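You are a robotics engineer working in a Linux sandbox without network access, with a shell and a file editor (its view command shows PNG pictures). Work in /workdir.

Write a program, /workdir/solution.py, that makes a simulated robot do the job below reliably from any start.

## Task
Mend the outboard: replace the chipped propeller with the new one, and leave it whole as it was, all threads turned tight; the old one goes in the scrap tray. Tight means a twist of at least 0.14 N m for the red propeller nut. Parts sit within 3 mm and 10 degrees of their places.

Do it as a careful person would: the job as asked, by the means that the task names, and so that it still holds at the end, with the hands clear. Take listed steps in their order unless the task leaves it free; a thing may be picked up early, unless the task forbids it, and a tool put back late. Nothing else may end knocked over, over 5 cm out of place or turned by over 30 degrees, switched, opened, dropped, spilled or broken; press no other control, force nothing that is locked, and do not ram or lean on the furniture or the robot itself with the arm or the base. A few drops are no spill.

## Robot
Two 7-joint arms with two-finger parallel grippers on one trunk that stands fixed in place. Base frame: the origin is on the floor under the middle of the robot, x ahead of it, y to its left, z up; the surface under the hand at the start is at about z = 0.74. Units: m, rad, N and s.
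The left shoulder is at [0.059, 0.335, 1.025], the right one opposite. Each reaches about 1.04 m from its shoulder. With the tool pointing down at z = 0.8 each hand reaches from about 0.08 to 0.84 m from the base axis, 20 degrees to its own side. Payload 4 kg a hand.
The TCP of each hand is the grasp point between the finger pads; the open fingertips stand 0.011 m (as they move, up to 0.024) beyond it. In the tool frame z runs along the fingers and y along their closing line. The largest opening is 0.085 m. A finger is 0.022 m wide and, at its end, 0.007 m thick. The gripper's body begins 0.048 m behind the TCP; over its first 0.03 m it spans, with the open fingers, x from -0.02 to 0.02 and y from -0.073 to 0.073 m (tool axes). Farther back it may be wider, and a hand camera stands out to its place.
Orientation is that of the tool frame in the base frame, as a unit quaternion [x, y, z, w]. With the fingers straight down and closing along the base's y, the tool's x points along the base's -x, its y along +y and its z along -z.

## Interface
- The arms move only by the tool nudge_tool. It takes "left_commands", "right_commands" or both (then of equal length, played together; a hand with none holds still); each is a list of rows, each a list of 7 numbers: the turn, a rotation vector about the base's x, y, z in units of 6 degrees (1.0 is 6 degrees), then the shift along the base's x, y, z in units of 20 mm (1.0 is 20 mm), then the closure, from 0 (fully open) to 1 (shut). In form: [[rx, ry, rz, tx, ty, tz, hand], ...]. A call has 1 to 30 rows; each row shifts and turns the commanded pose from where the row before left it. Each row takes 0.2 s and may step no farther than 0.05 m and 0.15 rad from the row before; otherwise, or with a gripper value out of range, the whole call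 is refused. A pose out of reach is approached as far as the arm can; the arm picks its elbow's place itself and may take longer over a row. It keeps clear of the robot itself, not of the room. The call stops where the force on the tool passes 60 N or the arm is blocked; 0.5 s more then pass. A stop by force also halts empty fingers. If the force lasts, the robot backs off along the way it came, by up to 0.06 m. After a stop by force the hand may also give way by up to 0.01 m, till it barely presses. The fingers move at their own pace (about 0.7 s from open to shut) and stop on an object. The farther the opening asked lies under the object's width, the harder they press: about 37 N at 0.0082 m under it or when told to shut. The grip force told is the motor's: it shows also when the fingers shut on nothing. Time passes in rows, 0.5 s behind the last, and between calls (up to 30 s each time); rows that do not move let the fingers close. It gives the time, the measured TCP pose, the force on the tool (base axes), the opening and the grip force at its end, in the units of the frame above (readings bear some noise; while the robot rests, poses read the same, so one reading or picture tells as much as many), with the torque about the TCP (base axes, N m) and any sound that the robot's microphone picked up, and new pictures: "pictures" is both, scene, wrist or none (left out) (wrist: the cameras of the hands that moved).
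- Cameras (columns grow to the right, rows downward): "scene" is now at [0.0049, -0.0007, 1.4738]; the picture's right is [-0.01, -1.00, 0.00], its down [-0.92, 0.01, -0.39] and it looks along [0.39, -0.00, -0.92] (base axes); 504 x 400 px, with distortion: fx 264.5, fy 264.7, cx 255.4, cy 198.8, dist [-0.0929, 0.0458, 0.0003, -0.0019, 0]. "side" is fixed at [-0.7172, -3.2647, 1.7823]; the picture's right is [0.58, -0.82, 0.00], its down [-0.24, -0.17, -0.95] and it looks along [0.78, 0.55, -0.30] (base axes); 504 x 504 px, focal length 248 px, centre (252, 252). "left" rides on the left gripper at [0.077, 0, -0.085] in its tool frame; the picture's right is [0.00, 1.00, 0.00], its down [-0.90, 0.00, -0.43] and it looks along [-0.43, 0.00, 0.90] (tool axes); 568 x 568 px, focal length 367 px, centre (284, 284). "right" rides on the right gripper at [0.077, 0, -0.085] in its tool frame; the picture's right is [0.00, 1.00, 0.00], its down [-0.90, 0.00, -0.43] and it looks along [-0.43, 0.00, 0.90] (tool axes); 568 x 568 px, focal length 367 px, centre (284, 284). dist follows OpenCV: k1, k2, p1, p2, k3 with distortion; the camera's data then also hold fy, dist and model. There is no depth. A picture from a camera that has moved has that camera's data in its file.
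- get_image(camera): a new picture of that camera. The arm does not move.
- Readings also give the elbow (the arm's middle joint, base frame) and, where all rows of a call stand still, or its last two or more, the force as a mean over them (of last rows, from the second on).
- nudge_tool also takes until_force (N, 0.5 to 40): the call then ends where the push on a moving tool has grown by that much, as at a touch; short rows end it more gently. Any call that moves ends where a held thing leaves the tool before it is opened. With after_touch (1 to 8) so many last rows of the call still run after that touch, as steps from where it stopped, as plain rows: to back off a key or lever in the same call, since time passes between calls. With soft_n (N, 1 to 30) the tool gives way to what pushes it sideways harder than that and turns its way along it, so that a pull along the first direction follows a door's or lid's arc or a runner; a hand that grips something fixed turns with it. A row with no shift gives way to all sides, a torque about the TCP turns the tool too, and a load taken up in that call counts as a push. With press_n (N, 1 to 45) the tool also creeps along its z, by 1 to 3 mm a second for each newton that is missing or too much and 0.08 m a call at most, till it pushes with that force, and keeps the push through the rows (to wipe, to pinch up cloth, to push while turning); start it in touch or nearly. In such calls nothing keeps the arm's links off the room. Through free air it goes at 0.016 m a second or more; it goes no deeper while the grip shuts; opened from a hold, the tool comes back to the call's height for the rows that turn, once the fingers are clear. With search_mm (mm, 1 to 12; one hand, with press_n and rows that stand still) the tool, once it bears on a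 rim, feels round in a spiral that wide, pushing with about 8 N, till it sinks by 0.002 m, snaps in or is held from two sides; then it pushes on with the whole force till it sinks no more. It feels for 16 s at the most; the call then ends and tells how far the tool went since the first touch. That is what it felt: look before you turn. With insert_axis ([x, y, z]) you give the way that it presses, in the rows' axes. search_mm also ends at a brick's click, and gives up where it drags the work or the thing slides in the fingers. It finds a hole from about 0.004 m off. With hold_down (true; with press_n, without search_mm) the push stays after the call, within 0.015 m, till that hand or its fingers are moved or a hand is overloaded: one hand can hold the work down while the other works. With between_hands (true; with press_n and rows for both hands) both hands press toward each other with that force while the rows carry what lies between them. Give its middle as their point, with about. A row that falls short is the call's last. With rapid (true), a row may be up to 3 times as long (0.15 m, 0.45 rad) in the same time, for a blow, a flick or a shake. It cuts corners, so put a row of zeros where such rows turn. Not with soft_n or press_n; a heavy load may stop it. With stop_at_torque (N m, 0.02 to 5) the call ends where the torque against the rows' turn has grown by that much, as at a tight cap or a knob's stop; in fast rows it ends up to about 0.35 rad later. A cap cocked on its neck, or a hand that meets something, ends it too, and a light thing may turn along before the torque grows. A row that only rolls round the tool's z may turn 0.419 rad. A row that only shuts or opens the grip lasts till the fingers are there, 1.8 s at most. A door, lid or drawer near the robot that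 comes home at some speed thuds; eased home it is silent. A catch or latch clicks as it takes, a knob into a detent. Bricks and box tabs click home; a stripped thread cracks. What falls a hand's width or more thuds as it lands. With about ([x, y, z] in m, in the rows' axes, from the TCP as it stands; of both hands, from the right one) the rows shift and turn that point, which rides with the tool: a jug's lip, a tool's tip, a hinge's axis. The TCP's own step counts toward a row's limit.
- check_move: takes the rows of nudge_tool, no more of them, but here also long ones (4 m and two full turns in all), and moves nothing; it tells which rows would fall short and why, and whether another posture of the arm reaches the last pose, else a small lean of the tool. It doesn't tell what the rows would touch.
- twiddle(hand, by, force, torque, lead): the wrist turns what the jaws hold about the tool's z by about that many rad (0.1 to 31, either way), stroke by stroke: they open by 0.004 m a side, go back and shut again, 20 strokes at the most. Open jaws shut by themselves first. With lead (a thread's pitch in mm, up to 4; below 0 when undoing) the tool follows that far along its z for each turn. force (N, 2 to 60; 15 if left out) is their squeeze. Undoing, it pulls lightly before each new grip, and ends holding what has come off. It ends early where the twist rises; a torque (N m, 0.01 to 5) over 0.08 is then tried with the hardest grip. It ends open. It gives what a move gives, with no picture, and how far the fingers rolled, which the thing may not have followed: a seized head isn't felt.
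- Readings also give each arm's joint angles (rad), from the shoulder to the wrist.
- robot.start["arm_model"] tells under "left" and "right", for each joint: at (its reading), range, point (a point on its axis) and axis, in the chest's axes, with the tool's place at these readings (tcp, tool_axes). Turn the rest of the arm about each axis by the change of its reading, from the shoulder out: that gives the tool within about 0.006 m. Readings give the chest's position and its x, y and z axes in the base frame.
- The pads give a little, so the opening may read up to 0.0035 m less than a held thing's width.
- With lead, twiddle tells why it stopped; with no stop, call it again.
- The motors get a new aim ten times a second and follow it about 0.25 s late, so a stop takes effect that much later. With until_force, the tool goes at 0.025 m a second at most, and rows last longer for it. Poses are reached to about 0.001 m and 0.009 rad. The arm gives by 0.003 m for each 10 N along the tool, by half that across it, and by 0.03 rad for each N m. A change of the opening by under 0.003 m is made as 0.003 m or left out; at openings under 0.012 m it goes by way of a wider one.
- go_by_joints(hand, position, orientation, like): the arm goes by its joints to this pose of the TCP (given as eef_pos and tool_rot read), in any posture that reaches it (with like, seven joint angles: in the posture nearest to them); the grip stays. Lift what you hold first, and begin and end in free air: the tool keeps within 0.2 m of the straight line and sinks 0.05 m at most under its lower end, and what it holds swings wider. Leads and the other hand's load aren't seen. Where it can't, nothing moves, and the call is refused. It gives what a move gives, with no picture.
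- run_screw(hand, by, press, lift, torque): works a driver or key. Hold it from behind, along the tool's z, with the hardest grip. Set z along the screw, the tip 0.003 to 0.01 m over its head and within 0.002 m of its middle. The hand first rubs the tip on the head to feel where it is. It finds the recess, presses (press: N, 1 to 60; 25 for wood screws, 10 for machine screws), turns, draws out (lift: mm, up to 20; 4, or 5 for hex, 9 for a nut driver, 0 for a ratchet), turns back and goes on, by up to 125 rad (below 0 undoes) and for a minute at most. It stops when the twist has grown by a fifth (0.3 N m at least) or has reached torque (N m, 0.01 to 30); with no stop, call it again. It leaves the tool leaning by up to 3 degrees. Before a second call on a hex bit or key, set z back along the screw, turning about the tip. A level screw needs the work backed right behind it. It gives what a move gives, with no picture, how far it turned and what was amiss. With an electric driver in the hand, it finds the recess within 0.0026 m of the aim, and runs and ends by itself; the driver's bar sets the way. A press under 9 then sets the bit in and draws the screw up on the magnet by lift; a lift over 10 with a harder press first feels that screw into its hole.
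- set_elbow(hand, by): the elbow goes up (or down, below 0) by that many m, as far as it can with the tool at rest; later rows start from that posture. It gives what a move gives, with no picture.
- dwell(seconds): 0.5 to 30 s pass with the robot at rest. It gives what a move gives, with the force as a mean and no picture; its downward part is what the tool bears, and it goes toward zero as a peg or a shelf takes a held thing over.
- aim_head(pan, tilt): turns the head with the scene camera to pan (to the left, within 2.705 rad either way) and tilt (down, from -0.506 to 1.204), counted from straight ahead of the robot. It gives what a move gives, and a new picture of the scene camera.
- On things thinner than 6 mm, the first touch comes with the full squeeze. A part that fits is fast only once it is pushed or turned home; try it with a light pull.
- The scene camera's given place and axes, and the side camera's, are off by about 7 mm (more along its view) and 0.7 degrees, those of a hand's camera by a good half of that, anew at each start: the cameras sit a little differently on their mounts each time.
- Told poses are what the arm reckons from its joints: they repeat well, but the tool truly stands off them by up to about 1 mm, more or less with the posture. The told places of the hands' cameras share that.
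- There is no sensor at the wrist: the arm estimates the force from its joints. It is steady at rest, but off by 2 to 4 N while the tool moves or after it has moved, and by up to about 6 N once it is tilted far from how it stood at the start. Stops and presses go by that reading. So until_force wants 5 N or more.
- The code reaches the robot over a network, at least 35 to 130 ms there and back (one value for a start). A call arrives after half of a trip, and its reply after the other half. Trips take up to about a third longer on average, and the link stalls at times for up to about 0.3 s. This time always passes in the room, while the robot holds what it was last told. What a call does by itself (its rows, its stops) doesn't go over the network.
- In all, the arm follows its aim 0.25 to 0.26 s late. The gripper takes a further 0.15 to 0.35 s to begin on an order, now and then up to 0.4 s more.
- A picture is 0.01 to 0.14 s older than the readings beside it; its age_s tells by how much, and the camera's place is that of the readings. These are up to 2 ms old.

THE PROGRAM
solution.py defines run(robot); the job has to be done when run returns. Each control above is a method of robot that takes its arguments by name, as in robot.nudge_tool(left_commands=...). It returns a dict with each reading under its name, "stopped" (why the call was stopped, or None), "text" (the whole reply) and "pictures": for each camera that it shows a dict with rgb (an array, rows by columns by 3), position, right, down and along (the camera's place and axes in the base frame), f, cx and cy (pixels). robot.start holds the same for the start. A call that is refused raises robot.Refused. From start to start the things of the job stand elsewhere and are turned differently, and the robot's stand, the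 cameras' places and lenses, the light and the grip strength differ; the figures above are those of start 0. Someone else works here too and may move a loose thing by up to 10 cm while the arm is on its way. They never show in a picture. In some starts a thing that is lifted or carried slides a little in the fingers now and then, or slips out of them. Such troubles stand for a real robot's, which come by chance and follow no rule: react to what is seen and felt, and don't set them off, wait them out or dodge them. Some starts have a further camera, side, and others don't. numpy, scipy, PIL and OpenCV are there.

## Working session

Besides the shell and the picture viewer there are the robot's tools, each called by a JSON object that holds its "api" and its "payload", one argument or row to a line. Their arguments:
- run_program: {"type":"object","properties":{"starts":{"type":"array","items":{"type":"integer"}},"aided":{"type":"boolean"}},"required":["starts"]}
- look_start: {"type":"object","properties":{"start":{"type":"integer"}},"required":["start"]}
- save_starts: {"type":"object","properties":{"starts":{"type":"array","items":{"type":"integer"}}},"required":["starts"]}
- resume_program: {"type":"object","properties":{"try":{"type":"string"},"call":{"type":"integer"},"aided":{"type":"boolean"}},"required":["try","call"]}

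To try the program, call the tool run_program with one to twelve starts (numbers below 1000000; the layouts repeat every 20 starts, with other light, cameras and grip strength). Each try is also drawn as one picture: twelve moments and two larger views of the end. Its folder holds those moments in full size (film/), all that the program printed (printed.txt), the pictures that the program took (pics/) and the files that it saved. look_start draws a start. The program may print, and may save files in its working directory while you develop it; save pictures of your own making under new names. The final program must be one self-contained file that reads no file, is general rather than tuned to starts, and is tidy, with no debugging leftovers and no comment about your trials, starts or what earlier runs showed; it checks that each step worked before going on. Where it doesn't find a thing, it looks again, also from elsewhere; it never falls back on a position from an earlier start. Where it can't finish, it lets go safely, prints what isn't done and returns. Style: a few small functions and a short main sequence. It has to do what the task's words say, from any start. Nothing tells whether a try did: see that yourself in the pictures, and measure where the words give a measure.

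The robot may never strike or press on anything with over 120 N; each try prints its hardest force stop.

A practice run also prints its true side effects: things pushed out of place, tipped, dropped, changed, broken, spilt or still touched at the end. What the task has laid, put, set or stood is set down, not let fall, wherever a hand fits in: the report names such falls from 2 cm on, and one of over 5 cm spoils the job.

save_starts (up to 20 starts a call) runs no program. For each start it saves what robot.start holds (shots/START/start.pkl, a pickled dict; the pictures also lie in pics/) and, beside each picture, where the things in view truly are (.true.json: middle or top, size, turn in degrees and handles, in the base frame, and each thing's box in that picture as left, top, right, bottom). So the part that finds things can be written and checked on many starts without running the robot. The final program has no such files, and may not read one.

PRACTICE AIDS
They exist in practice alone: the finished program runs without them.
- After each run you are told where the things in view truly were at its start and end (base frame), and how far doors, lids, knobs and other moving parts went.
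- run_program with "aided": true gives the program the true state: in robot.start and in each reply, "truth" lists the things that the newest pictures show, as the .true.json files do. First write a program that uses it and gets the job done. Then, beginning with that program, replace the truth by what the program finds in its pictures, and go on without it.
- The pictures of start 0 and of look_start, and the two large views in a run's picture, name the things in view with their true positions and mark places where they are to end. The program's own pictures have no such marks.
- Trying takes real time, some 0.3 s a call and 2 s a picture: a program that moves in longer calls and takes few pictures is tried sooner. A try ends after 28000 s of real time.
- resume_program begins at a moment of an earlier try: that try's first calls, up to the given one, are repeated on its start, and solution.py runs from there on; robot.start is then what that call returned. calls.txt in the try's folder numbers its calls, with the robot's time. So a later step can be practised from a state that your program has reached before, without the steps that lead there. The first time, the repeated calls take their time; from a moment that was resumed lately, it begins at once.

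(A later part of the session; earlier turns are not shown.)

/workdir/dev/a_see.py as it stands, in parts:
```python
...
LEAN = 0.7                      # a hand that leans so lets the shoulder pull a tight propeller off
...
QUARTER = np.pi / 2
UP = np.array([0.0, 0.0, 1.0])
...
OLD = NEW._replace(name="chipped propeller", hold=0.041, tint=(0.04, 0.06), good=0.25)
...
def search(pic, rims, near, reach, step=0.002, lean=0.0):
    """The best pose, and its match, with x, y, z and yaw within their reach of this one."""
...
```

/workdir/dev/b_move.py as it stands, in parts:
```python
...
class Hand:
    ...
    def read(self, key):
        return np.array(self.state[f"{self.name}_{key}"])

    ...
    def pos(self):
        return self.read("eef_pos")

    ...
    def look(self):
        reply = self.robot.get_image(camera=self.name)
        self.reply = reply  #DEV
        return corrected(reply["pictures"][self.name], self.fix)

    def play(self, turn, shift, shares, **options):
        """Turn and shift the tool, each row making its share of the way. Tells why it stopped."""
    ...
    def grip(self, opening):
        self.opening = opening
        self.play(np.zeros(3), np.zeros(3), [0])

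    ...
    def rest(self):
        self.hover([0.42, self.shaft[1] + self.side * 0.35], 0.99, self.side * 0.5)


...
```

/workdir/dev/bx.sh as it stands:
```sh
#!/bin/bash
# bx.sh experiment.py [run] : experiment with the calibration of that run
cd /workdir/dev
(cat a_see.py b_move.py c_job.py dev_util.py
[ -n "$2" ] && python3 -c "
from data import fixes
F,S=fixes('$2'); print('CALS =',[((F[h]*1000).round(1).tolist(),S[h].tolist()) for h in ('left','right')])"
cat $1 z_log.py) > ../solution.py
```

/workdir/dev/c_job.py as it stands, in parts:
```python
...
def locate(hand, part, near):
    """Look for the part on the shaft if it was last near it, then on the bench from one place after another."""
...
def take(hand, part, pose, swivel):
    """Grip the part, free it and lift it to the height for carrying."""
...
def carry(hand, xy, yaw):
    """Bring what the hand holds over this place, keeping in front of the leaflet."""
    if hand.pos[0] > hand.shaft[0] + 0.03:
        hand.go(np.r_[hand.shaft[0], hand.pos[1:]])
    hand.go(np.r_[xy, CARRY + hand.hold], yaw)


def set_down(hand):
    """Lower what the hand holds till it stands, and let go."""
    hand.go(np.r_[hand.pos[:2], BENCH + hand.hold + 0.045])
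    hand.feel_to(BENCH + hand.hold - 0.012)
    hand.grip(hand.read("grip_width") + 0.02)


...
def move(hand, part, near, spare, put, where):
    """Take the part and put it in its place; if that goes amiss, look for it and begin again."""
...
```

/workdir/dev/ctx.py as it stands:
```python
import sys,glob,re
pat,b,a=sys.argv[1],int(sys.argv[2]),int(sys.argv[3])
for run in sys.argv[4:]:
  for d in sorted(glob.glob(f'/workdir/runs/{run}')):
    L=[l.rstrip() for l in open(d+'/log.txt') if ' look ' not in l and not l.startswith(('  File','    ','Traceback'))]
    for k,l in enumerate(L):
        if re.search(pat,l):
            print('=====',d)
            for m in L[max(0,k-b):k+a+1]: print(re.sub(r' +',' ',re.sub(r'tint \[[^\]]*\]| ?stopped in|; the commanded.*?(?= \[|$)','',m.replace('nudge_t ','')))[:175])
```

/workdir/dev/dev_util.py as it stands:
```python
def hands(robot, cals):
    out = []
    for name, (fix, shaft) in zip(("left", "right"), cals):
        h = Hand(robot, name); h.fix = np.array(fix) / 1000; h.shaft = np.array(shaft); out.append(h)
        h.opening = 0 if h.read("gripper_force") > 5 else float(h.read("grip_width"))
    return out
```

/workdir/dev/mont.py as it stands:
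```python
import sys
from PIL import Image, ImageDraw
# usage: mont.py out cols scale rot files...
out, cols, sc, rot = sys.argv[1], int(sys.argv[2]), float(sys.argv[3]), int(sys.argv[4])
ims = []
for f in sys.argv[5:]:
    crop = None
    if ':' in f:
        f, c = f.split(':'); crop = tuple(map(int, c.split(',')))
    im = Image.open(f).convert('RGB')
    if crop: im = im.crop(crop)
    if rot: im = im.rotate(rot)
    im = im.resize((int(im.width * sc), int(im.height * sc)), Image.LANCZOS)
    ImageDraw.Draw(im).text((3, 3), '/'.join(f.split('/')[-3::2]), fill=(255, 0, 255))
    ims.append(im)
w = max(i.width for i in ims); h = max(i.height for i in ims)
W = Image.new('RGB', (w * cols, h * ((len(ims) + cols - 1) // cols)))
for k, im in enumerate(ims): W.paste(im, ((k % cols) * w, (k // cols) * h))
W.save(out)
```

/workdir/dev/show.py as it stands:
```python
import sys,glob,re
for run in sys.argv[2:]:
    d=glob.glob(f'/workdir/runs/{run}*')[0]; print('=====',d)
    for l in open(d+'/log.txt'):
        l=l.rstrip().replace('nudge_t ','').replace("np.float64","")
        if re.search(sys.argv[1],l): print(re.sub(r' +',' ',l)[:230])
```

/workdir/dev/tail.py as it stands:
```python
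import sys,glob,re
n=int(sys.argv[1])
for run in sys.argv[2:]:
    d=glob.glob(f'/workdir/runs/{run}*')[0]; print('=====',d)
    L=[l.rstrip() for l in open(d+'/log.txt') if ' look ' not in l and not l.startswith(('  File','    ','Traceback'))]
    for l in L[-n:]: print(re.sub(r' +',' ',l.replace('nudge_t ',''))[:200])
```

```bash
cd /workdir/dev; python3 ctx.py 'The chipped' 9 34 034_start15; grep -n "look" ../runs/034_start15/log.txt | sed -n 28,36p | cut -c1-330
```

```text
===== /workdir/runs/034_start15
#124 t449 r {'until_force': 40} [0.4225, -0.0606, 0.9285] [-90.2 39.8 -0.2] F [3.1, -1.5, -19.7] w 0.0508 26.5 E 1.337
#125 t450 r [0.4235, -0.0607, 0.9557] [-90.2 41. 0.1] F [1.0, -0.7, 0.6] w 0.0508 27.1 E 1.3442
#126 t452 r [0.422, -0.0615, 0.9491] [-90.2 39.9 0.1] F [1.9, -0.2, 1.8] w 0.0508 27.0 E 1.347
#127 aim_head {'pan': -0.4, 'tilt': 1.0}
 tray 0.62 [ 0.423 -0.314 0.74 1.587 0. 0. ]
#128 t458 r [0.4226, -0.3139, 0.9492] [-89.3 40.1 0.2] F [2.8, 1.1, 0.8] w 0.0508 26.8 E 1.296
#129 aim_head {'pan': -0.4, 'tilt': 1.0}
 tray 0.53 [ 0.419 -0.308 0.74 1.588 0. 0. ]
#130 t462 r [0.4194, -0.3081, 0.9497] [-89.1 40.2 -0.4] F [2.5, 0.3, 2.1] w 0.0376 1.3 E 1.2969 STOP row 2 (right hand): the held thing left the tool ['heard: thud']
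The chipped propeller: it has slipped from the fingers.
#131 t463 r [0.423, -0.314, 0.9497] [-89.8 40.1 0.3] F [2.3, 0.2, 2.7] w 0.0 19.5 E 1.2969
#132 t464 r [0.423, -0.3134, 0.8246] [-89.8 40.2 0.1] F [1.8, -0.1, 2.0] w 0.0 19.7 E 1.2289
#133 t468 r {'until_force': 6} [0.4224, -0.3137, 0.8033] [-89.8 40.1 -0. ] F [1.5, 0.6, 2.6] w 0.0 19.3 E 1.2161 STOP row 14 (right hand): the force on the tool changed by as 
#134 t469 r [0.4224, -0.3138, 0.8034] [-89.8 40.1 -0. ] F [1.7, 0.4, 2.8] w 0.02 0.1 E 1.2161
#135 t470 r [0.4224, -0.3138, 0.8034] [-89.8 40.1 -0. ] F [1.5, 0.2, 2.2] w 0.04 0.2 E 1.2161
#136 t473 r [0.4223, -0.3136, 0.9498] [-90.1 40. -0.4] F [1.4, 0.8, 1.8] w 0.04 0.0 E 1.298
#137 t477 r [0.4227, -0.3138, 0.9498] [ -8.7 12.4 -26. ] F [-2.0, -1.4, -0.1] w 0.0853 0.0 E 1.307
#138 t479 r [0.4226, -0.3139, 0.9505] [-0.4 -2.2 -0.8] F [-0.1, -0.1, 0.4] w 0.0853 0.1 E 1.3251
 bench chipped propeller 0.5 tcp [ 1.2 -2.4 210.7] z 0.74 yaw -56.0 tilt 0.0 err ([2.4, 0.7, -4.0], 'yaw', -54.0, 'tilt', 0)
#140 t484 r [0.4294, -0.3196, 0.9503] [-55.2 0.1 -1.5] F [-0.2, 0.8, 0.3] w 0.0692 0.0 E 1.3659
#141 t491 r {'until_force': 10} [0.4293, -0.319, 0.8155] [-55.5 0.1 -1.6] F [-0.5, -0.5, 1.3] w 0.0692 0.0 E 1.3152
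 near chipped propeller 0.44 tcp [ 0.9 0.1 71.9] z 0.7436 yaw -55.0 tilt 0.0 err ([0.2, 0.7, -0.4], 'yaw', -54.0, 'tilt', 0)
#143 t493 r [0.4284, -0.3213, 0.8106] [-55.4 0.1 -0.1] F [-0.3, -1.0, 0.5] w 0.0692 0.1 E 1.315
#144 t496 r {'until_force': 6} [0.428, -0.3212, 0.7806] [-55.4 0.1 -0.1] F [0.1, 0.0, 0.8] w 0.0692 0.1 E 1.301
#145 t498 r [0.4278, -0.3212, 0.7806] [-55.4 0.1 -0.1] F [-0.1, 0.2, 0.8] w 0.0512 27.8 E 1.3011
#146 t501 r [0.4284, -0.3218, 0.95] [-55.4 0. 0.3] F [0.3, 0.4, 0.0] w 0.0512 27.6 E 1.37
#147 aim_head {'pan': -0.4, 'tilt': 1.0}
 tray 0.51 [ 0.415 -0.31 0.74 1.601 0. 0. ]
#148 t506 r [0.4151, -0.3098, 0.9498] [-88.2 -0.2 -0. ] F [0.4, -0.4, -0.2] w 0.0512 27.8 E 1.398
#149 aim_head {'pan': -0.4, 'tilt': 1.0}
 tray 0.5 [ 0.411 -0.312 0.74 1.555 0. 0. ]
#150 t510 r [0.4115, -0.3115, 0.949] [-90.8 -0.2 0. ] F [0.1, -0.5, -0.2] w 0.0512 28.2 E 1.4
#151 t512 r [0.4111, -0.3115, 0.8256] [-90.8 0.3 -0.2] F [0.4, -1.2, 1.1] w 0.0508 27.4 E 1.3569
#152 t518 r {'until_force': 6} [0.4118, -0.3121, 0.7845] [-90.8 0.2 -0.1] F [-0.5, -0.5, 1.4] w 0.0508 27.6 E 1.3382 STOP row 23 (right hand): the force on the tool changed by
#153 t519 r [0.4119, -0.3121, 0.7845] [-90.8 0.2 -0.1] F [-0.1, -0.5, 1.3] w 0.0704 0.0 E 1.3382
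#154 t521 r [0.4112, -0.3121, 0.8632] [-90.8 0.2 -0. ] F [-1.1, 0.1, -0.8] w 0.0704 0.1 E 1.3742
#155 t522 r [0.4122, -0.3118, 0.863] [-90.8 -0.3 0. ] F [-1.1, -0.5, -0.5] w 0.0853 0.2 E 1.3742
 down chipped propeller 0.47 tcp [ 1.9 -0.5 120. ] z 0.743 yaw -91.0 tilt 0.0 err ([-0.2, 0.5, -1.0], 'yaw', -90.0, 'tilt', 0)
#157 t526 r [0.4121, -0.3119, 0.9897] [-90.9 0.3 -0. ] F [0.2, -1.0, -0.3] w 0.0853 0.0 E 1.4099
#158 t529 r [0.4199, -0.4038, 0.9898] [-28.7 0. 0.1] F [-0.7, 0.6, 0.8] w 0.0853 0.0 E 1.3471
#159 aim_head {'pan': -0.4, 'tilt': 1.0}
 tray 0.58 [ 0.42 -0.308 0.74 1.592 0. 0. ]
#160 t534 l [0.4435, 0.1856, 0.9502] [0. 0.2 0.2] F [0.2, -0.4, -0.7] w 0.0853 0.0 E 1.2149
 bench new propeller 0.51 tcp [ 52.5 -57.2 210.2] z 0.74 yaw 5.0 tilt 0.0 err ([1.2, 1.3, -0.0], 'yaw', -175.0, 'tilt', 0)
193:#156 look r [0.4132, -0.2341, 0.9472] TRUTH [["newpro", [0.389, 0.128, 0.757], -175.0, 0], ["thruwas", [0.312, 0.016, 0.744], -90.0, 0], ["zincano", [0.313, -0.054, 0.747], -90.0, 0], ["propnut", [0.313, -0.123, 0.749], -89.0, 0], ["chippro", [0.412, -0.311, 0.761], -90.0, 0], ["scratra", [0.423, -0.317, 0.755], -90.0, 0]]
200:#161 look l [0.3679, 0.1862, 1.0346] TRUTH [["newpro", [0.389, 0.128, 0.757], -175.0, 0], ["thruwas", [0.312, 0.016, 0.744], -90.0, 0], ["zincano", [0.313, -0.054, 0.747], -90.0, 0], ["propnut", [0.313, -0.123, 0.749], -89.0, 0], ["chippro", [0.412, -0.311, 0.761], -90.0, 0], ["scratra", [0.423, -0.317, 0.755], -90.0, 0]]
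203:#163 look l [0.3141, 0.1302, 1.0335] TRUTH [["newpro", [0.389, 0.128, 0.757], -175.0, 0], ["thruwas", [0.312, 0.016, 0.744], -90.0, 0], ["zincano", [0.313, -0.054, 0.747], -90.0, 0], ["propnut", [0.313, -0.123, 0.749], -89.0, 0], ["chippro", [0.412, -0.311, 0.761], -90.0, 0], ["scratra", [0.423, -0.317, 0.755], -90.0, 0]]
207:#166 look l [0.3151, 0.1221, 0.8994] TRUTH [["newpro", [0.389, 0.128, 0.757], -175.0, 0], ["thruwas", [0.312, 0.016, 0.744], -90.0, 0], ["zincano", [0.313, -0.054, 0.747], -90.0, 0], ["propnut", [0.313, -0.123, 0.749], -89.0, 0], ["chippro", [0.412, -0.311, 0.761], -90.0, 0], ["scratra", [0.423, -0.317, 0.755], -90.0, 0]]
218:#176 look l [0.4249, -0.1302, 1.0318] TRUTH [["newpro", [0.424, -0.056, 0.919], -90.0, 0], ["thruwas", [0.312, 0.016, 0.744], -90.0, 0], ["zincano", [0.313, -0.054, 0.747], -90.0, 0], ["propnut", [0.313, -0.123, 0.749], -89.0, 0], ["chippro", [0.412, -0.311, 0.761], -90.0, 0], ["scratra", [0.423, -0.317, 0.755], -90.0, 0]]
231:#187 look l [0.3141, 0.1302, 1.034] TRUTH [["newpro", [0.388, 0.128, 0.757], -175.0, 0], ["thruwas", [0.312, 0.016, 0.744], -90.0, 0], ["zincano", [0.313, -0.054, 0.747], -90.0, 0], ["propnut", [0.313, -0.123, 0.749], -89.0, 0], ["chippro", [0.412, -0.311, 0.761], -90.0, 0], ["scratra", [0.423, -0.317, 0.755], -90.0, 0]]
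235:#190 look l [0.3136, 0.1218, 0.8992] TRUTH [["newpro", [0.388, 0.128, 0.757], -175.0, 0], ["thruwas", [0.312, 0.016, 0.744], -90.0, 0], ["zincano", [0.313, -0.054, 0.747], -90.0, 0], ["propnut", [0.313, -0.123, 0.749], -89.0, 0], ["chippro", [0.412, -0.311, 0.761], -90.0, 0], ["scratra", [0.423, -0.317, 0.755], -90.0, 0]]
244:#198 look l [0.4234, -0.1299, 1.0325] TRUTH [["newpro", [0.423, -0.054, 0.92], -90.0, 0], ["thruwas", [0.312, 0.016, 0.744], -90.0, 0], ["zincano", [0.313, -0.054, 0.747], -90.0, 0], ["propnut", [0.313, -0.123, 0.749], -89.0, 0], ["chippro", [0.412, -0.311, 0.761], -90.0, 0], ["scratra", [0.423, -0.317, 0.755], -90.0, 0]]
257:#209 look l [0.3141, 0.1291, 1.0338] TRUTH [["newpro", [0.39, 0.129, 0.757], -175.0, 0], ["thruwas", [0.312, 0.016, 0.744], -90.0, 0], ["zincano", [0.313, -0.054, 0.747], -90.0, 0], ["propnut", [0.313, -0.123, 0.749], -89.0, 0], ["chippro", [0.412, -0.311, 0.761], -90.0, 0], ["scratra", [0.423, -0.317, 0.755], -90.0, 0]]
```

```bash
cd /workdir/dev; python3 ctx.py 'The nut: it does not' 10 12 034_start16;  python3 ctx.py 'sits askew' 1 0 034_start14 034_start15; python3 show.py 'twiddle|screw' 034_start14 034_start16 | tail -24 | cut -c1-220
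```

```text
===== /workdir/runs/034_start16
#55 t102 r {'until_force': 6} [0.4731, 0.046, 0.9115] [-0.2 0.1 0.1] F [-0.6, 0.5, 2.1] w 0.0504 0.0 E 1.2997
#56 t103 r [0.473, 0.0452, 0.9116] [-0.2 0.1 -0.1] F [-1.4, -1.4, 2.8] w 0.0315 33.1 E 1.2997
#57 t177 twiddle r {'by': -25, 'force': 30, 'lead': -1.5, 'torque': 0.6} [0.4727, 0.0453, 0.9194] [49.9 0.2 -0.2] F [0.4, -0.3, 0.0] w 0.0473 0.0 E 1.297 ['fingers rolled: -13
#58 t250 twiddle r {'by': -25, 'force': 30, 'lead': -1.5, 'torque': 0.6} [0.4729, 0.045, 0.9278] [50.6 -0.3 -0.1] F [0.8, 0.0, 0.0] w 0.0473 0.2 E 1.305 ['fingers rolled: -12.
#59 t267 twiddle r {'by': -25, 'force': 30, 'lead': -1.5, 'torque': 0.6} [0.4698, 0.0477, 0.9325] [-129.4 0.2 0.2] F [1.6, 0.4, 0.8] w 0.0 24.1 E 1.3519 STOP the grip shut on 
#60 t269 twiddle r {'by': -25, 'force': 30, 'lead': -1.5, 'torque': 0.6} [0.4699, 0.0477, 0.9325] [-129.4 0.2 0.2] F [1.6, 0.7, 0.6] w 0.0 24.0 E 1.3519 STOP the jaws are shut
#61 t271 twiddle r {'by': -25, 'force': 30, 'lead': -1.5, 'torque': 0.6} [0.4699, 0.0477, 0.9325] [-129.4 0.2 0.2] F [1.5, 0.6, 0.5] w 0.0 24.0 E 1.3519 STOP the jaws are shut
#62 t273 twiddle r {'by': -25, 'force': 30, 'lead': -1.5, 'torque': 0.6} [0.4699, 0.0477, 0.9325] [-129.4 0.2 0.2] F [1.5, 0.6, 0.7] w 0.0 23.8 E 1.3519 STOP the jaws are shut
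#63 t275 twiddle r {'by': -25, 'force': 30, 'lead': -1.5, 'torque': 0.6} [0.4699, 0.0477, 0.9325] [-129.4 0.2 0.2] F [1.6, 0.6, 0.5] w 0.0 24.3 E 1.3519 STOP the jaws are shut
#64 t277 twiddle r {'by': -25, 'force': 30, 'lead': -1.5, 'torque': 0.6} [0.4699, 0.0477, 0.9325] [-129.4 0.2 0.2] F [1.6, 0.6, 0.7] w 0.0 24.1 E 1.3519 STOP the jaws are shut
The nut: it does not come off its thread.
#65 t279 r [0.4698, 0.0478, 0.9327] [-129.4 0.2 0.2] F [1.7, 0.0, 1.1] w 0.0199 0.2 E 1.3519
#66 t280 r [0.4699, 0.0472, 0.9402] [-129.4 0.2 0.2] F [-0.1, 0.3, 0.4] w 0.0199 0.0 E 1.3539
#67 t285 r [0.4727, 0.0455, 0.9397] [ 0.2 0.1 -0.1] F [0.0, 0.5, 0.5] w 0.0851 0.0 E 1.326
 shaft nut 0.52 tcp [ 0.2 0.2 49.6] z 0.8901 yaw 52.0 tilt 0.0 err ([-0.6, 0.6, -0.4], 'yaw', -39.0, 'tilt', 0)
#69 t287 r [0.4727, 0.0459, 0.9397] [-8.4 0.1 -0.1] F [0.4, -0.5, 0.3] w 0.0493 0.0 E 1.329
#70 t289 r {'until_force': 10} [0.4728, 0.0459, 0.9521] [-8.4 0.1 -0.1] F [-1.2, -0.5, -0.7] w 0.0493 0.0 E 1.3321
 near nut 0.51 tcp [-0.3 -0.4 63. ] z 0.8891 yaw 111.0 tilt 0.0 err ([-0.1, 0.4, -1.4], 'yaw', -39.0, 'tilt', 0)
#72 t291 r [0.4718, 0.0458, 0.9476] [-8.4 0.2 -0.1] F [0.1, -0.2, 0.5] w 0.0493 0.0 E 1.3312
#73 t292 r [0.4726, 0.045, 0.947] [-8.4 -0.5 0. ] F [0.0, 1.0, 0.2] w 0.0493 0.0 E 1.3332
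#74 t296 r {'until_force': 6} [0.4732, 0.0453, 0.9168] [-8.4 -0.5 0. ] F [0.8, -0.4, 1.1] w 0.0493 0.0 E 1.3239
#75 t298 r [0.4731, 0.045, 0.9168] [-8.4 -0.3 0.1] F [0.2, 1.3, 0.8] w 0.0315 32.1 E 1.3251
#76 t368 twiddle r {'by': -25, 'force': 30, 'lead': -1.5, 'torque': 0.6} [0.4726, 0.0447, 0.9285] [51.4 -0. 0.4] F [0.3, 1.5, 0.3] w 0.0315 32.2 E 1.3038 STOP it has come off 
===== /workdir/runs/034_start14
 held new propeller 0.65 tcp [ 0.6 -0.5 44. ] z 0.9045 yaw 89.0 tilt 0.5 err ([0.7, 0.4, -0.5], 'yaw', 89.0, 'tilt', 0)
The new propeller: it sits askew in the fingers.
===== /workdir/runs/034_start15
 held new propeller 0.67 tcp [ 1.4 -0.8 45.5] z 0.9019 yaw 90.0 tilt 0.5 err ([0.6, 0.8, -0.1], 'yaw', -90.0, 'tilt', 0)
The new propeller: it sits askew in the fingers.
===== /workdir/runs/034_start15
 held new propeller 0.68 tcp [-0.2 -0.8 46. ] z 0.9028 yaw 89.0 tilt 0.6 err ([0.9, 1.1, -0.2], 'yaw', -90.0, 'tilt', 0)
The new propeller: it sits askew in the fingers.
#58 t244 twiddle r {'by': -25, 'force': 30, 'lead': -1.5, 'torque': 0.6} [0.4726, 0.045, 0.9186] [51.2 -0.5 0.5] F [1.1, 0.4, -0.5] w 0.0474 0.1 E 1.3008 ['fingers rolled: -12.566', 'strokes: 5']
#59 t314 twiddle r {'by': -25, 'force': 30, 'lead': -1.5, 'torque': 0.6} [0.4728, 0.0446, 0.9264] [51. -0.4 0.5] F [-0.7, 0.2, -1.6] w 0.0314 35.0 E 1.3049 STOP it has come off its thread and is still held ['fingers roll
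#251 t781 twiddle r {'by': 25, 'force': 30, 'lead': 1.5, 'torque': 0.25} [0.4724, 0.045, 0.9159] [49.7 -0.6 -0.4] F [0.1, -0.8, 0.2] w 0.0474 0.0 E 1.3401 ['fingers rolled: 17.977', 'strokes: 6']
 screw nut 0.61 tcp [-0.6 0.1 26.6] z 0.8893 yaw -70.0 tilt 0.0 tint [0.95 0.13] err ([-0.0, 0.6, 0.8], 'yaw', -161.0, 'tilt', 0)
#253 t844 twiddle r {'by': 25, 'force': 30, 'lead': 1.5, 'torque': 0.25} [0.4725, 0.0454, 0.9134] [29.6 -0.6 -0.9] F [-0.1, 0.4, -0.3] w 0.0474 0.0 E 1.332 ['fingers rolled: 12.915', 'strokes: 5']
 screw nut 0.64 tcp [-0.2 0.4 27.5] z 0.8859 yaw -31.0 tilt 0.0 tint [1.02 0.13] err ([-0.0, 0.6, 0.4], 'yaw', 179.0, 'tilt', 0)
#255 t898 twiddle r {'by': 25, 'force': 30, 'lead': 1.5, 'torque': 0.25} [0.4729, 0.0454, 0.9128] [177.8 1.3 0.5] F [0.1, 0.6, -0.7] w 0.0474 0.1 E 1.349 STOP the twist at the wrist rose to the torque asked for ['fingers
 screw nut 0.52 tcp [-0.6 -0.5 29.3] z 0.8835 yaw 60.0 tilt 0.0 tint [0.96 0.16] err ([-0.0, 0.6, 0.0], 'yaw', 149.0, 'tilt', 0)
===== /workdir/runs/034_start16
#57 t177 twiddle r {'by': -25, 'force': 30, 'lead': -1.5, 'torque': 0.6} [0.4727, 0.0453, 0.9194] [49.9 0.2 -0.2] F [0.4, -0.3, 0.0] w 0.0473 0.0 E 1.297 ['fingers rolled: -13.439', 'strokes: 5']
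#58 t250 twiddle r {'by': -25, 'force': 30, 'lead': -1.5, 'torque': 0.6} [0.4729, 0.045, 0.9278] [50.6 -0.3 -0.1] F [0.8, 0.0, 0.0] w 0.0473 0.2 E 1.305 ['fingers rolled: -12.566', 'strokes: 5']
#59 t267 twiddle r {'by': -25, 'force': 30, 'lead': -1.5, 'torque': 0.6} [0.4698, 0.0477, 0.9325] [-129.4 0.2 0.2] F [1.6, 0.4, 0.8] w 0.0 24.1 E 1.3519 STOP the grip shut on nothing ['fingers rolled: 0.0', 'strokes: 0']
#60 t269 twiddle r {'by': -25, 'force': 30, 'lead': -1.5, 'torque': 0.6} [0.4699, 0.0477, 0.9325] [-129.4 0.2 0.2] F [1.6, 0.7, 0.6] w 0.0 24.0 E 1.3519 STOP the jaws are shut, and hold nothing ['fingers rolled: 0.0', 's
#61 t271 twiddle r {'by': -25, 'force': 30, 'lead': -1.5, 'torque': 0.6} [0.4699, 0.0477, 0.9325] [-129.4 0.2 0.2] F [1.5, 0.6, 0.5] w 0.0 24.0 E 1.3519 STOP the jaws are shut, and hold nothing ['fingers rolled: 0.0', 's
#62 t273 twiddle r {'by': -25, 'force': 30, 'lead': -1.5, 'torque': 0.6} [0.4699, 0.0477, 0.9325] [-129.4 0.2 0.2] F [1.5, 0.6, 0.7] w 0.0 23.8 E 1.3519 STOP the jaws are shut, and hold nothing ['fingers rolled: 0.0', 's
#63 t275 twiddle r {'by': -25, 'force': 30, 'lead': -1.5, 'torque': 0.6} [0.4699, 0.0477, 0.9325] [-129.4 0.2 0.2] F [1.6, 0.6, 0.5] w 0.0 24.3 E 1.3519 STOP the jaws are shut, and hold nothing ['fingers rolled: 0.0', 's
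#64 t277 twiddle r {'by': -25, 'force': 30, 'lead': -1.5, 'torque': 0.6} [0.4699, 0.0477, 0.9325] [-129.4 0.2 0.2] F [1.6, 0.6, 0.7] w 0.0 24.1 E 1.3519 STOP the jaws are shut, and hold nothing ['fingers rolled: 0.0', 's
#76 t368 twiddle r {'by': -25, 'force': 30, 'lead': -1.5, 'torque': 0.6} [0.4726, 0.0447, 0.9285] [51.4 -0. 0.4] F [0.3, 1.5, 0.3] w 0.0315 32.2 E 1.3038 STOP it has come off its thread and is still held ['fingers rolled
#241 t778 twiddle r {'by': 25, 'force': 30, 'lead': 1.5, 'torque': 0.25} [0.4726, 0.0451, 0.9124] [49.9 -0.1 -0.8] F [0.0, -1.4, -1.1] w 0.0473 0.1 E 1.3381 ['fingers rolled: 17.977', 'strokes: 6']
 screw nut 0.51 tcp [-0.2 0.9 27.3] z 0.8851 yaw -71.0 tilt 0.0 tint [1.01 0.09] err ([-0.6, 0.6, -3.4], 'yaw', 19.0, 'tilt', 0)
#243 t842 twiddle r {'by': 25, 'force': 30, 'lead': 1.5, 'torque': 0.25} [0.4717, 0.0442, 0.9075] [29.5 -0.5 -0.6] F [-0.3, -0.2, 0.2] w 0.0473 0.1 E 1.3269 ['fingers rolled: 12.915', 'strokes: 5']
 screw nut 0.53 tcp [-1.1 1.2 25.5] z 0.882 yaw -90.0 tilt 0.0 tint [1.01 0.08] err ([-0.6, 0.6, -3.5], 'yaw', 0.0, 'tilt', 0)
#245 t895 twiddle r {'by': 25, 'force': 30, 'lead': 1.5, 'torque': 0.25} [0.4717, 0.0447, 0.9077] [179.2 0.8 1. ] F [0.6, -0.9, 0.7] w 0.0473 0.0 E 1.3471 STOP the twist at the wrist rose to the torque asked for ['finger
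 screw nut 0.45 tcp [ 0.3 -1.4 24.1] z 0.8836 yaw 60.0 tilt 0.0 tint [0.97 0.12] err ([-0.6, 0.6, 0.1], 'yaw', -30.0, 'tilt', 0)
```

```bash
cd /workdir/dev; ls ../runs/034_start15/pics | tr '\n' ' ' | cut -c1-1200; echo; sed -n '120,136p' ../runs/034_start15/calls.txt | cut -c1-200; cat ../runs/034_start15/printed.txt | head; ls ../runs/034_start15; python3 ctx.py 'The washer' 4 4 034_start19
```

```text
000_left.json 000_left.png 000_right.json 000_right.png 000_scene.json 000_scene.png 000_side.json 000_side.png 001_scene.json 001_scene.png 002_scene.json 002_scene.png 003_scene.json 003_scene.png 004_scene.json 004_scene.png 005_scene.json 005_scene.png 006_scene.json 006_scene.png 007_scene.json 007_scene.png 008_scene.json 008_scene.png 025_left.json 025_left.png 033_left.json 033_left.png 036_left.json 036_left.png 039_left.json 039_left.png 043_left.json 043_left.png 048_right.json 048_right.png 051_right.json 051_right.png 053_right.json 053_right.png 056_right.json 056_right.png 058_right.json 058_right.png 062_right.json 062_right.png 065_right.json 065_right.png 080_right.json 080_right.png 087_right.json 087_right.png 090_right.json 090_right.png 093_right.json 093_right.png 101_right.json 101_right.png 107_right.json 107_right.png 111_right.json 111_right.png 114_right.json 114_right.png 122_right.json 122_right.png 128_right.json 128_right.png 131_right.json 131_right.png 133_right.json 133_right.png 137_right.json 137_right.png 150_scene.json 150_scene.png 152_scene.json 152_scene.png 162_right.json 162_right.png 166_right.json 166_right.png 171_scene.json 171_scene.

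120 436.1 s nudge_tool
121 437.1 s nudge_tool
122 440.9 s nudge_tool
123 442.6 s nudge_tool
124 449.2 s nudge_tool
125 450.5 s nudge_tool
126 451.5 s nudge_tool
127 452.9 s aim_head
128 457.6 s nudge_tool
129 458.7 s aim_head
130 461.7 s nudge_tool
131 462.7 s nudge_tool
132 464.5 s nudge_tool
133 467.9 s nudge_tool
134 469.2 s nudge_tool
135 470.4 s nudge_tool
136 473.2 s nudge_tool
The chipped propeller: it has slipped from the fingers.
The new propeller: it sits askew in the fingers.
The new propeller: it sits askew in the fingers.
DONE
calls.txt
film
film.png
log.txt
pics
printed.txt
solution.py
===== /workdir/runs/034_start19
#96 t375 r [0.4735, -0.1052, 0.9171] [0.1 0. 0. ] F [1.8, 0.6, 1.0] w 0.0472 0.0 E 1.3418
#97 t379 r {'until_force': 6} [0.4731, -0.106, 0.8874] [0.1 0. 0. ] F [1.4, 0.6, 2.2] w 0.0472 0.1 E 1.3321
#98 t381 r [0.4727, -0.1056, 0.8876] [ 0.1 -0. 0.1] F [0.8, 1.5, 2.7] w 0.0292 36.1 E 1.3321
#99 t384 r {'until_force': 12} [0.4729, -0.1049, 0.9095] [ 0.1 -0. 0.1] F [2.1, 2.5, 0.1] w 0.0096 35.4 E 1.3401 STOP row 13 (right hand): the held thing left the tool
The washer: it has slipped from the fingers.
#100 t385 r [0.4729, -0.1049, 0.9096] [ 0.1 -0. 0.1] F [1.3, -0.2, 0.0] w 0.0292 0.0 E 1.3401
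#101 t386 r [0.4724, -0.1052, 0.9399] [ 0.1 -0. 0.1] F [0.9, 0.6, 1.2] w 0.0292 0.0 E 1.3499
#102 t388 r [0.4734, -0.105, 0.9397] [ 0.1 -0. 0.1] F [0.6, 0.4, 0.6] w 0.0848 0.0 E 1.3501
 shaft washer 0.59 tcp [ 0.6 -0.5 77.5] z 0.8622 yaw -81.0 tilt 0.0 err ([-0.2, -0.4, 0.2], 'yaw', -90.0, 'tilt', 0)
===== /workdir/runs/034_start19
#185 t567 r [0.3621, -0.0361, 0.7946] [-0.2 -0. -0.1] F [0.3, 0.1, 0.5] w 0.0472 0.0 E 1.311
#186 t571 r {'until_force': 6} [0.3619, -0.0363, 0.7649] [-0.3 0. 0. ] F [-0.1, 0.0, 1.1] w 0.0472 0.0 E 1.294
#187 t573 r [0.3619, -0.0363, 0.7649] [-0.3 -0.1 0. ] F [0.1, -0.3, 1.1] w 0.0292 35.3 E 1.294
#188 t575 r [0.3618, -0.0363, 0.9189] [-0.3 -0.1 0.1] F [-0.8, 1.2, -1.1] w 0.0 25.8 E 1.3619 STOP row 10 (right hand): the held thing left the tool ['heard: thud']
The washer: it has slipped from the fingers.
#189 t576 r [0.3618, -0.0363, 0.9185] [-0.3 -0.1 0.1] F [0.3, 0.8, 0.7] w 0.02 0.0 E 1.361
#190 t578 r [0.3622, -0.0363, 0.9507] [-0.3 -0.1 0.1] F [0.4, 0.7, -0.3] w 0.02 0.1 E 1.371
#191 t579 r [0.3619, -0.0363, 0.9502] [ 0.1 0. -0.1] F [-0.2, -0.3, 0.6] w 0.0848 0.1 E 1.3711
 bench washer 0.65 tcp [ -0.1 -1.3 210.2] z 0.74 yaw -45.0 tilt 0.0 err ([0.0, -1.0, 0.0], 'yaw', -90.0, 'tilt', 0)
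```

```bash
cd /workdir/dev; P=../runs/034_start15/pics; python3 mont.py /tmp/m.png 2 3.2 0 $P/150_scene.png:90,60,290,230 $P/152_scene.png:200,60,400,230; python3 show.py '^#1(19|2[0-4]) |near chipped' 034_start15 | head -9
```

```text
===== /workdir/runs/034_start15
 near chipped propeller 0.31 tcp [ 0.7 0.6 75.1] z 0.8285 yaw 90.0 tilt 0.0 tint [0.06 0.11] err ([-0.4, 1.3, 0.5], 'yaw', -90.0, 'tilt', 0)
#119 t435 r [0.4233, -0.0613, 0.8993] [-90.3 40.2 -0.3] F [1.4, -0.9, 2.9] w 0.0692 0.0 E 1.3199
#120 t436 r [0.4221, -0.0603, 0.8994] [-89.9 39.7 0.4] F [1.7, -1.2, 2.7] w 0.0692 0.0 E 1.3241
#121 t437 r [0.4232, -0.0611, 0.8992] [-90.2 40.3 -0.2] F [1.6, -1.3, 2.6] w 0.0692 0.1 E 1.3201
#122 t441 r {'until_force': 6} [0.4229, -0.061, 0.8684] [-90.3 40.2 -0.3] F [2.8, 0.3, 2.2] w 0.0692 0.1 E 1.3031
#123 t443 r [0.423, -0.061, 0.8684] [-90.3 40.2 -0.3] F [2.8, 0.6, 2.5] w 0.0508 27.8 E 1.3031
#124 t449 r {'until_force': 40} [0.4225, -0.0606, 0.9285] [-90.2 39.8 -0.2] F [3.1, -1.5, -19.7] w 0.0508 26.5 E 1.337
 near chipped propeller 0.44 tcp [ 0.9 0.1 71.9] z 0.7436 yaw -55.0 tilt 0.0 tint [0.05 0.09] err ([0.2, 0.7, -0.4], 'yaw', -54.0, 'tilt', 0)
```

View /tmp/m.png

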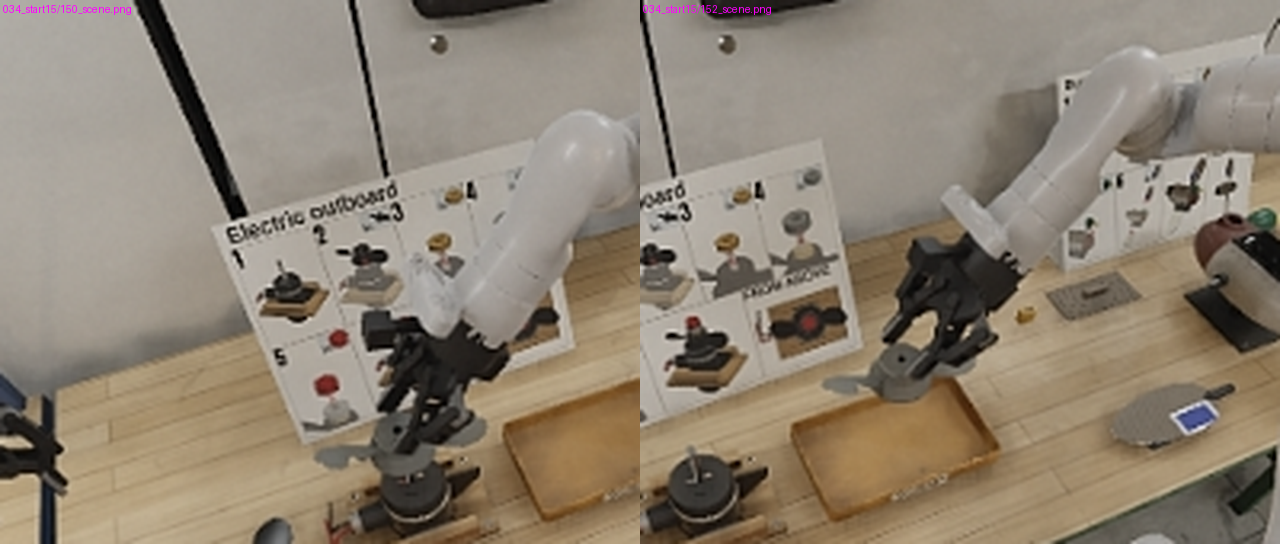

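```bash
cd /workdir/dev; cat > x9.py <<'E'

def run(robot):
    robot.dwell(seconds=2)
E
./bx.sh x9.py; cat dev_util.py
```

```text
def hands(robot, cals):
    out = []
    for name, (fix, shaft) in zip(("left", "right"), cals):
        h = Hand(robot, name); h.fix = np.array(fix) / 1000; h.shaft = np.array(shaft); out.append(h)
        h.opening = 0 if h.read("gripper_force") > 5 else float(h.read("grip_width"))
    return out
```

{"api": "resume_program", "payload": {
  "try": "034_start15",
  "call": 130,
  "aided": true
}}

```text
start 15: the program ran to its end; ended at 464 s after 1 calls; force stops 0; side effects: chipped propeller was dropped, not set down; picture: runs/035_start15/film.png
truly, at the start (base frame, m): new propeller middle [0.389, 0.128, 0.757], turned -175.0 degrees; zinc anode middle [0.423, -0.055, 0.877], turned -90.0 degrees; red propeller nut middle [0.423, -0.055, 0.893], turned -90.0 degrees; chipped propeller middle [0.423, -0.055, 0.845], turned -90.0 degrees; scrap tray top [0.423, -0.317, 0.743], turned 90.0 degrees; electric outboard leaflet middle [0.69, -0.14, 0.873], turned -87.0 degrees; scrap tray middle [0.423, -0.317, 0.755], turned -90.0 degrees
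truly, at the end (base frame, m): new propeller middle [0.389, 0.128, 0.757], turned -175.0 degrees; brass thrust washer middle [0.312, 0.016, 0.744], turned -90.0 degrees; zinc anode middle [0.313, -0.054, 0.747], turned -90.0 degrees; red propeller nut middle [0.313, -0.123, 0.749], turned -89.0 degrees; chipped propeller middle [0.43, -0.32, 0.761], turned -56.0 degrees; scrap tray top [0.423, -0.317, 0.743], turned 90.0 degrees; scrap tray middle [0.423, -0.317, 0.755], turned -90.0 degrees; electric outboard leaflet middle [0.69, -0.14, 0.873], turned -87.0 degrees; distributor cap middle [0.513, 0.57, 0.79], turned -90.0 degrees; remote receiver middle [0.563, -0.62, 0.752], turned 0.0 degrees
```

```bash
cd /workdir/dev; cat > x9.py <<'E'

def run(robot):
    left, h = hands(robot, CALS)
    h.grip(0.085)
    h.lean = 0
    take(h, OLD, locate(h, OLD, h.pos[:2]), 0)
    carry(h, np.array([0.425, -0.317]) + DXY, -QUARTER)
    set_down(h)
    h.rest()
DXY = np.array([0.032, 0.0]) * 0 + [-0.033, 0.018]
E
./bx.sh x9.py 034_start15
```

```text
(no output)
```

{"api": "resume_program", "payload": {
  "try": "034_start15",
  "call": 130,
  "aided": true
}}

```text
start 15: the program ran to its end; ended at 493 s after 12 calls; force stops 0; side effects: chipped propeller was dropped, not set down; picture: runs/036_start15/film.png
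truly, at the start (base frame, m): new propeller middle [0.389, 0.128, 0.757], turned -175.0 degrees; zinc anode middle [0.423, -0.055, 0.877], turned -90.0 degrees; red propeller nut middle [0.423, -0.055, 0.893], turned -90.0 degrees; chipped propeller middle [0.423, -0.055, 0.845], turned -90.0 degrees; scrap tray top [0.423, -0.317, 0.743], turned 90.0 degrees; electric outboard leaflet middle [0.69, -0.14, 0.873], turned -87.0 degrees; scrap tray middle [0.423, -0.317, 0.755], turned -90.0 degrees
truly, at the end (base frame, m): new propeller middle [0.389, 0.128, 0.757], turned -175.0 degrees; brass thrust washer middle [0.312, 0.016, 0.744], turned -90.0 degrees; zinc anode middle [0.313, -0.054, 0.747], turned -90.0 degrees; red propeller nut middle [0.313, -0.123, 0.749], turned -89.0 degrees; chipped propeller middle [0.421, -0.31, 0.761], turned -93.0 degrees; scrap tray top [0.423, -0.317, 0.743], turned 90.0 degrees; scrap tray middle [0.423, -0.317, 0.755], turned -90.0 degrees; electric outboard leaflet middle [0.69, -0.14, 0.873], turned -87.0 degrees; distributor cap middle [0.513, 0.57, 0.79], turned -90.0 degrees; remote receiver middle [0.563, -0.62, 0.752], turned 0.0 degrees; decoy wing middle [0.316, -0.71, 0.759], turned 0.0 degrees
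Traceback (most recent call last):
  File "solution.py", line 738, in run
  File "solution.py", line 705, in run
  File "solution.py", line 555, in take
  File "solution.py", line 352, in rise
  File "solution.py", line 329, in go
  File "solution.py", line 319, in glide
  File "solution.py", line 305, in play
<run_path>.Trouble: it has slipped from the fingers
```

```bash
cd /workdir/dev; python3 tail.py 5 036_start15; cat > x9.py <<'E'

def run(robot):
    left, h = hands(robot, CALS)
    h.grip(0.085)
    h.lean = 0
    def put(h, part, where):
        carry(h, where, -QUARTER)
        set_down(h)
    move(h, OLD, h.pos[:2], np.array([0.425, -0.317, -QUARTER]), put, np.array([0.39, -0.295]))
    h.rest()
E
./bx.sh x9.py 034_start15
```

```text
===== /workdir/runs/036_start15
#9 t485 r [0.4231, -0.3135, 0.8108] [-95.6 0.3 0.4] F [0.9, -0.7, 0.5] w 0.0692 0.0 E 1.349
#10 t489 r {'until_force': 6} [0.4235, -0.3132, 0.7808] [-95.5 0.3 0.3] F [0.0, 0.3, 0.9] w 0.0692 0.1 E 1.3339
#11 t491 r [0.4235, -0.3132, 0.7807] [-95.5 0.3 0.4] F [0.2, 0.6, 0.6] w 0.0512 28.2 E 1.3339
#12 t493 r [0.4233, -0.3133, 0.8858] [-95.4 -0.1 0.2] F [-0.4, -1.1, 1.0] w 0.0052 1.8 E 1.3789 STOP stopped in row 7 (right hand): the held thing left the tool; the commanded pose is now the measured
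<run_path>.Trouble: it has slipped from the fingers
```

{"api": "resume_program", "payload": {
  "try": "034_start15",
  "call": 130,
  "aided": true
}}

```text
start 15: the program ran to its end; ended at 509 s after 17 calls; force stops 0; side effects: chipped propeller was dropped, not set down; picture: runs/037_start15/film.png
truly, at the start (base frame, m): new propeller middle [0.389, 0.128, 0.757], turned -175.0 degrees; zinc anode middle [0.423, -0.055, 0.877], turned -90.0 degrees; red propeller nut middle [0.423, -0.055, 0.893], turned -90.0 degrees; chipped propeller middle [0.423, -0.055, 0.845], turned -90.0 degrees; scrap tray top [0.423, -0.317, 0.743], turned 90.0 degrees; electric outboard leaflet middle [0.69, -0.14, 0.873], turned -87.0 degrees; scrap tray middle [0.423, -0.317, 0.755], turned -90.0 degrees
truly, at the end (base frame, m): new propeller middle [0.389, 0.128, 0.757], turned -175.0 degrees; brass thrust washer middle [0.312, 0.016, 0.744], turned -90.0 degrees; zinc anode middle [0.313, -0.054, 0.747], turned -90.0 degrees; red propeller nut middle [0.313, -0.123, 0.749], turned -89.0 degrees; chipped propeller middle [0.386, -0.293, 0.761], turned -89.0 degrees; scrap tray top [0.419, -0.317, 0.743], turned 90.0 degrees; scrap tray middle [0.419, -0.317, 0.755], turned -90.0 degrees; remote receiver middle [0.563, -0.62, 0.752], turned 0.0 degrees; distributor cap middle [0.513, 0.57, 0.79], turned -90.0 degrees; decoy wing middle [0.316, -0.71, 0.759], turned 0.0 degrees; electric outboard leaflet middle [0.69, -0.14, 0.873], turned -87.0 degrees; battery hatch middle [0.563, -0.755, 0.752], turned -90.0 degrees
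```

```bash
cd /workdir/dev; cat > x9.py <<'E'

def run(robot):
    left, h = hands(robot, CALS)
    h.lean = LEAN
    h.look()
    t = [t for t in h.reply['truth'] if t['name'] == 'chipped propeller' and 'centre' in t][0]
    print('X', h.pos, t['centre'], t['tilt'], (np.array(t['centre']) - h.pos).round(4))
    h.hold = 0.041
    set_down(h)
    h.rest()
E
./bx.sh x9.py 034_start15
```

```text
(no output)
```

{"api": "resume_program", "payload": {
  "try": "034_start15",
  "call": 129,
  "aided": true
}}

```text
start 15: the program ran to its end; ended at 460 s after 2 calls; force stops 0; side effects: chipped propeller was dropped, not set down; picture: runs/038_start15/film.png
truly, at the start (base frame, m): new propeller middle [0.389, 0.128, 0.757], turned -175.0 degrees; zinc anode middle [0.423, -0.055, 0.877], turned -90.0 degrees; red propeller nut middle [0.423, -0.055, 0.893], turned -90.0 degrees; chipped propeller middle [0.423, -0.055, 0.845], turned -90.0 degrees; scrap tray top [0.423, -0.317, 0.743], turned 90.0 degrees; electric outboard leaflet middle [0.69, -0.14, 0.873], turned -87.0 degrees; scrap tray middle [0.423, -0.317, 0.755], turned -90.0 degrees
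truly, at the end (base frame, m): new propeller middle [0.389, 0.128, 0.757], turned -175.0 degrees; brass thrust washer middle [0.312, 0.016, 0.744], turned -90.0 degrees; zinc anode middle [0.313, -0.054, 0.747], turned -90.0 degrees; red propeller nut middle [0.313, -0.123, 0.749], turned -89.0 degrees; chipped propeller middle [0.423, -0.322, 0.761], turned -81.0 degrees; scrap tray top [0.423, -0.317, 0.743], turned 90.0 degrees; scrap tray middle [0.423, -0.317, 0.755], turned -90.0 degrees; electric outboard leaflet middle [0.69, -0.14, 0.873], turned -87.0 degrees; distributor cap middle [0.513, 0.57, 0.79], turned -90.0 degrees; remote receiver middle [0.563, -0.62, 0.752], turned 0.0 degrees; decoy wing middle [0.316, -0.71, 0.759], turned 0.0 degrees
X [ 0.4225 -0.3137  0.9494] [0.422, -0.308, 0.914] 1 [-0.0005  0.0057 -0.0354]
Traceback (most recent call last):
  File "solution.py", line 738, in run
  File "solution.py", line 708, in run
  File "solution.py", line 567, in set_down
  File "solution.py", line 329, in go
  File "solution.py", line 319, in glide
  File "solution.py", line 305, in play
<run_path>.Trouble: it has slipped from the fingers
```

```bash
cd /workdir/dev; cat > x9.py <<'E'

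def run(robot):
    left, h = hands(robot, CALS)
    h.lean = LEAN
    h.look()
    t = [t for t in h.reply['truth'] if t['name'] == 'chipped propeller' and 'centre' in t][0]
    print('X', h.pos, t['centre'], t['tilt'], (np.array(t['centre']) - h.pos).round(4), h.read('wrist_force'))
E
./bx.sh x9.py 034_start15; python3 show.py "until_force': 40" 034_start5 034_start6 034_start14 034_start16 034_start17 034_start18 034_start19 | grep -v ====; python3 - <<'E'
import glob,re
for d in sorted(glob.glob('/workdir/runs/034*')):
    L=open(d+'/log.txt').read().split('\n')
    k=[i for i,l in enumerate(L) if l.startswith('   elbow')][0]
    g=[l for l in L[k:k+9] if re.search(r'w 0.05\d+ [23]\d',l)][0]
    s=[l for l in L[k:k+25] if "until_force': 6" in l and 'w 0.05' in l]
    print(d[-7:], g.split('[')[1][:26], [x.split('[')[1][:26] for x in s])
E
```

```text
#121 t436 r {'until_force': 40} [0.4211, -0.0127, 0.9345] [-89.8 39.7 0.1] F [-0.4, -0.9, -4.7] w 0.0511 38.6 E 1.3409
#125 t441 r {'until_force': 40} [0.4226, -0.0113, 0.9352] [-90. 40. 0.] F [-1.7, 0.5, -2.5] w 0.0508 36.7 E 1.34
#122 t436 r {'until_force': 40} [0.4726, 0.0382, 0.9349] [-90.7 40.3 -0.4] F [-1.2, -0.6, -1.3] w 0.0511 34.5 E 1.3088
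#138 t496 r {'until_force': 40} [0.4728, 0.0386, 0.9353] [-90.1 40.2 -0.2] F [-0.3, -0.9, -3.0] w 0.0508 32.9 E 1.3062
#121 t440 r {'until_force': 40} [0.4733, -0.011, 0.9344] [-90. 40.3 -0.4] F [4.6, -0.3, -3.7] w 0.0508 41.5 E 1.3089
#122 t447 r {'until_force': 40} [0.4723, 0.0375, 0.934] [-90.2 40.1 0. ] F [0.8, -0.3, 0.9] w 0.0508 26.6 E 1.31
#133 t452 r {'until_force': 40} [0.4734, -0.1127, 0.9348] [-89.3 40.4 -0. ] F [2.2, 0.8, -0.6] w 0.0512 34.9 E 1.315
start14 0.4725, 0.0388, 0.8687]  ['0.4666, -0.216, 0.785] ']
start15 0.423, -0.061, 0.8684]  []
start16 0.4717, 0.0385, 0.8688]  ['0.4784, -0.2156, 0.7887] ']Traceback (most recent call last):
  File "<stdin>", line 5, in <module>
IndexError: list index out of range
```

{"api": "resume_program", "payload": {
  "try": "034_start15",
  "call": 124,
  "aided": true
}}

```text
start 15: the program ran to its end; ended at 449 s after 1 calls; force stops 0; side effects: chipped propeller is still touched; picture: runs/039_start15/film.png
truly, at the start (base frame, m): new propeller middle [0.389, 0.128, 0.757], turned -175.0 degrees; zinc anode middle [0.423, -0.055, 0.877], turned -90.0 degrees; red propeller nut middle [0.423, -0.055, 0.893], turned -90.0 degrees; chipped propeller middle [0.423, -0.055, 0.845], turned -90.0 degrees; scrap tray top [0.423, -0.317, 0.743], turned 90.0 degrees; electric outboard leaflet middle [0.69, -0.14, 0.873], turned -87.0 degrees; scrap tray middle [0.423, -0.317, 0.755], turned -90.0 degrees
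truly, at the end (base frame, m): new propeller middle [0.389, 0.128, 0.757], turned -175.0 degrees; brass thrust washer middle [0.312, 0.016, 0.744], turned -90.0 degrees; zinc anode middle [0.313, -0.054, 0.747], turned -90.0 degrees; red propeller nut middle [0.313, -0.123, 0.749], turned -89.0 degrees; chipped propeller middle [0.422, -0.055, 0.893], turned -90.0 degrees; scrap tray top [0.423, -0.317, 0.743], turned 90.0 degrees; electric outboard leaflet middle [0.69, -0.14, 0.873], turned -87.0 degrees; scrap tray middle [0.423, -0.317, 0.755], turned -90.0 degrees; distributor cap middle [0.513, 0.57, 0.79], turned -90.0 degrees
X [ 0.4225 -0.0606  0.9285] [0.422, -0.055, 0.893] 1 [-0.0005  0.0056 -0.0355] [  3.1  -1.5 -19.7]
```

```bash
cd /workdir/dev; cat > x9.py <<'E'

def run(robot):
    left, h = hands(robot, CALS)
    h.lean = LEAN
    def tell():
        h.look()
        t = [t for t in h.reply['truth'] if t['name'] == 'chipped propeller' and 'centre' in t][0]
        print('X', h.pos[2], round(t['centre'][2] - 0.017, 3), t['tilt'], ((np.array(t['centre']) - h.pos) * 1000).round(1), h.read('wrist_force'))
    tell()
    for k in range(9):
        h.play(np.zeros(3), 0.01 * UP, [0.5, 0.5, 0, 0])
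        tell()
E
./bx.sh x9.py 034_start15
```

```text
(no output)
```

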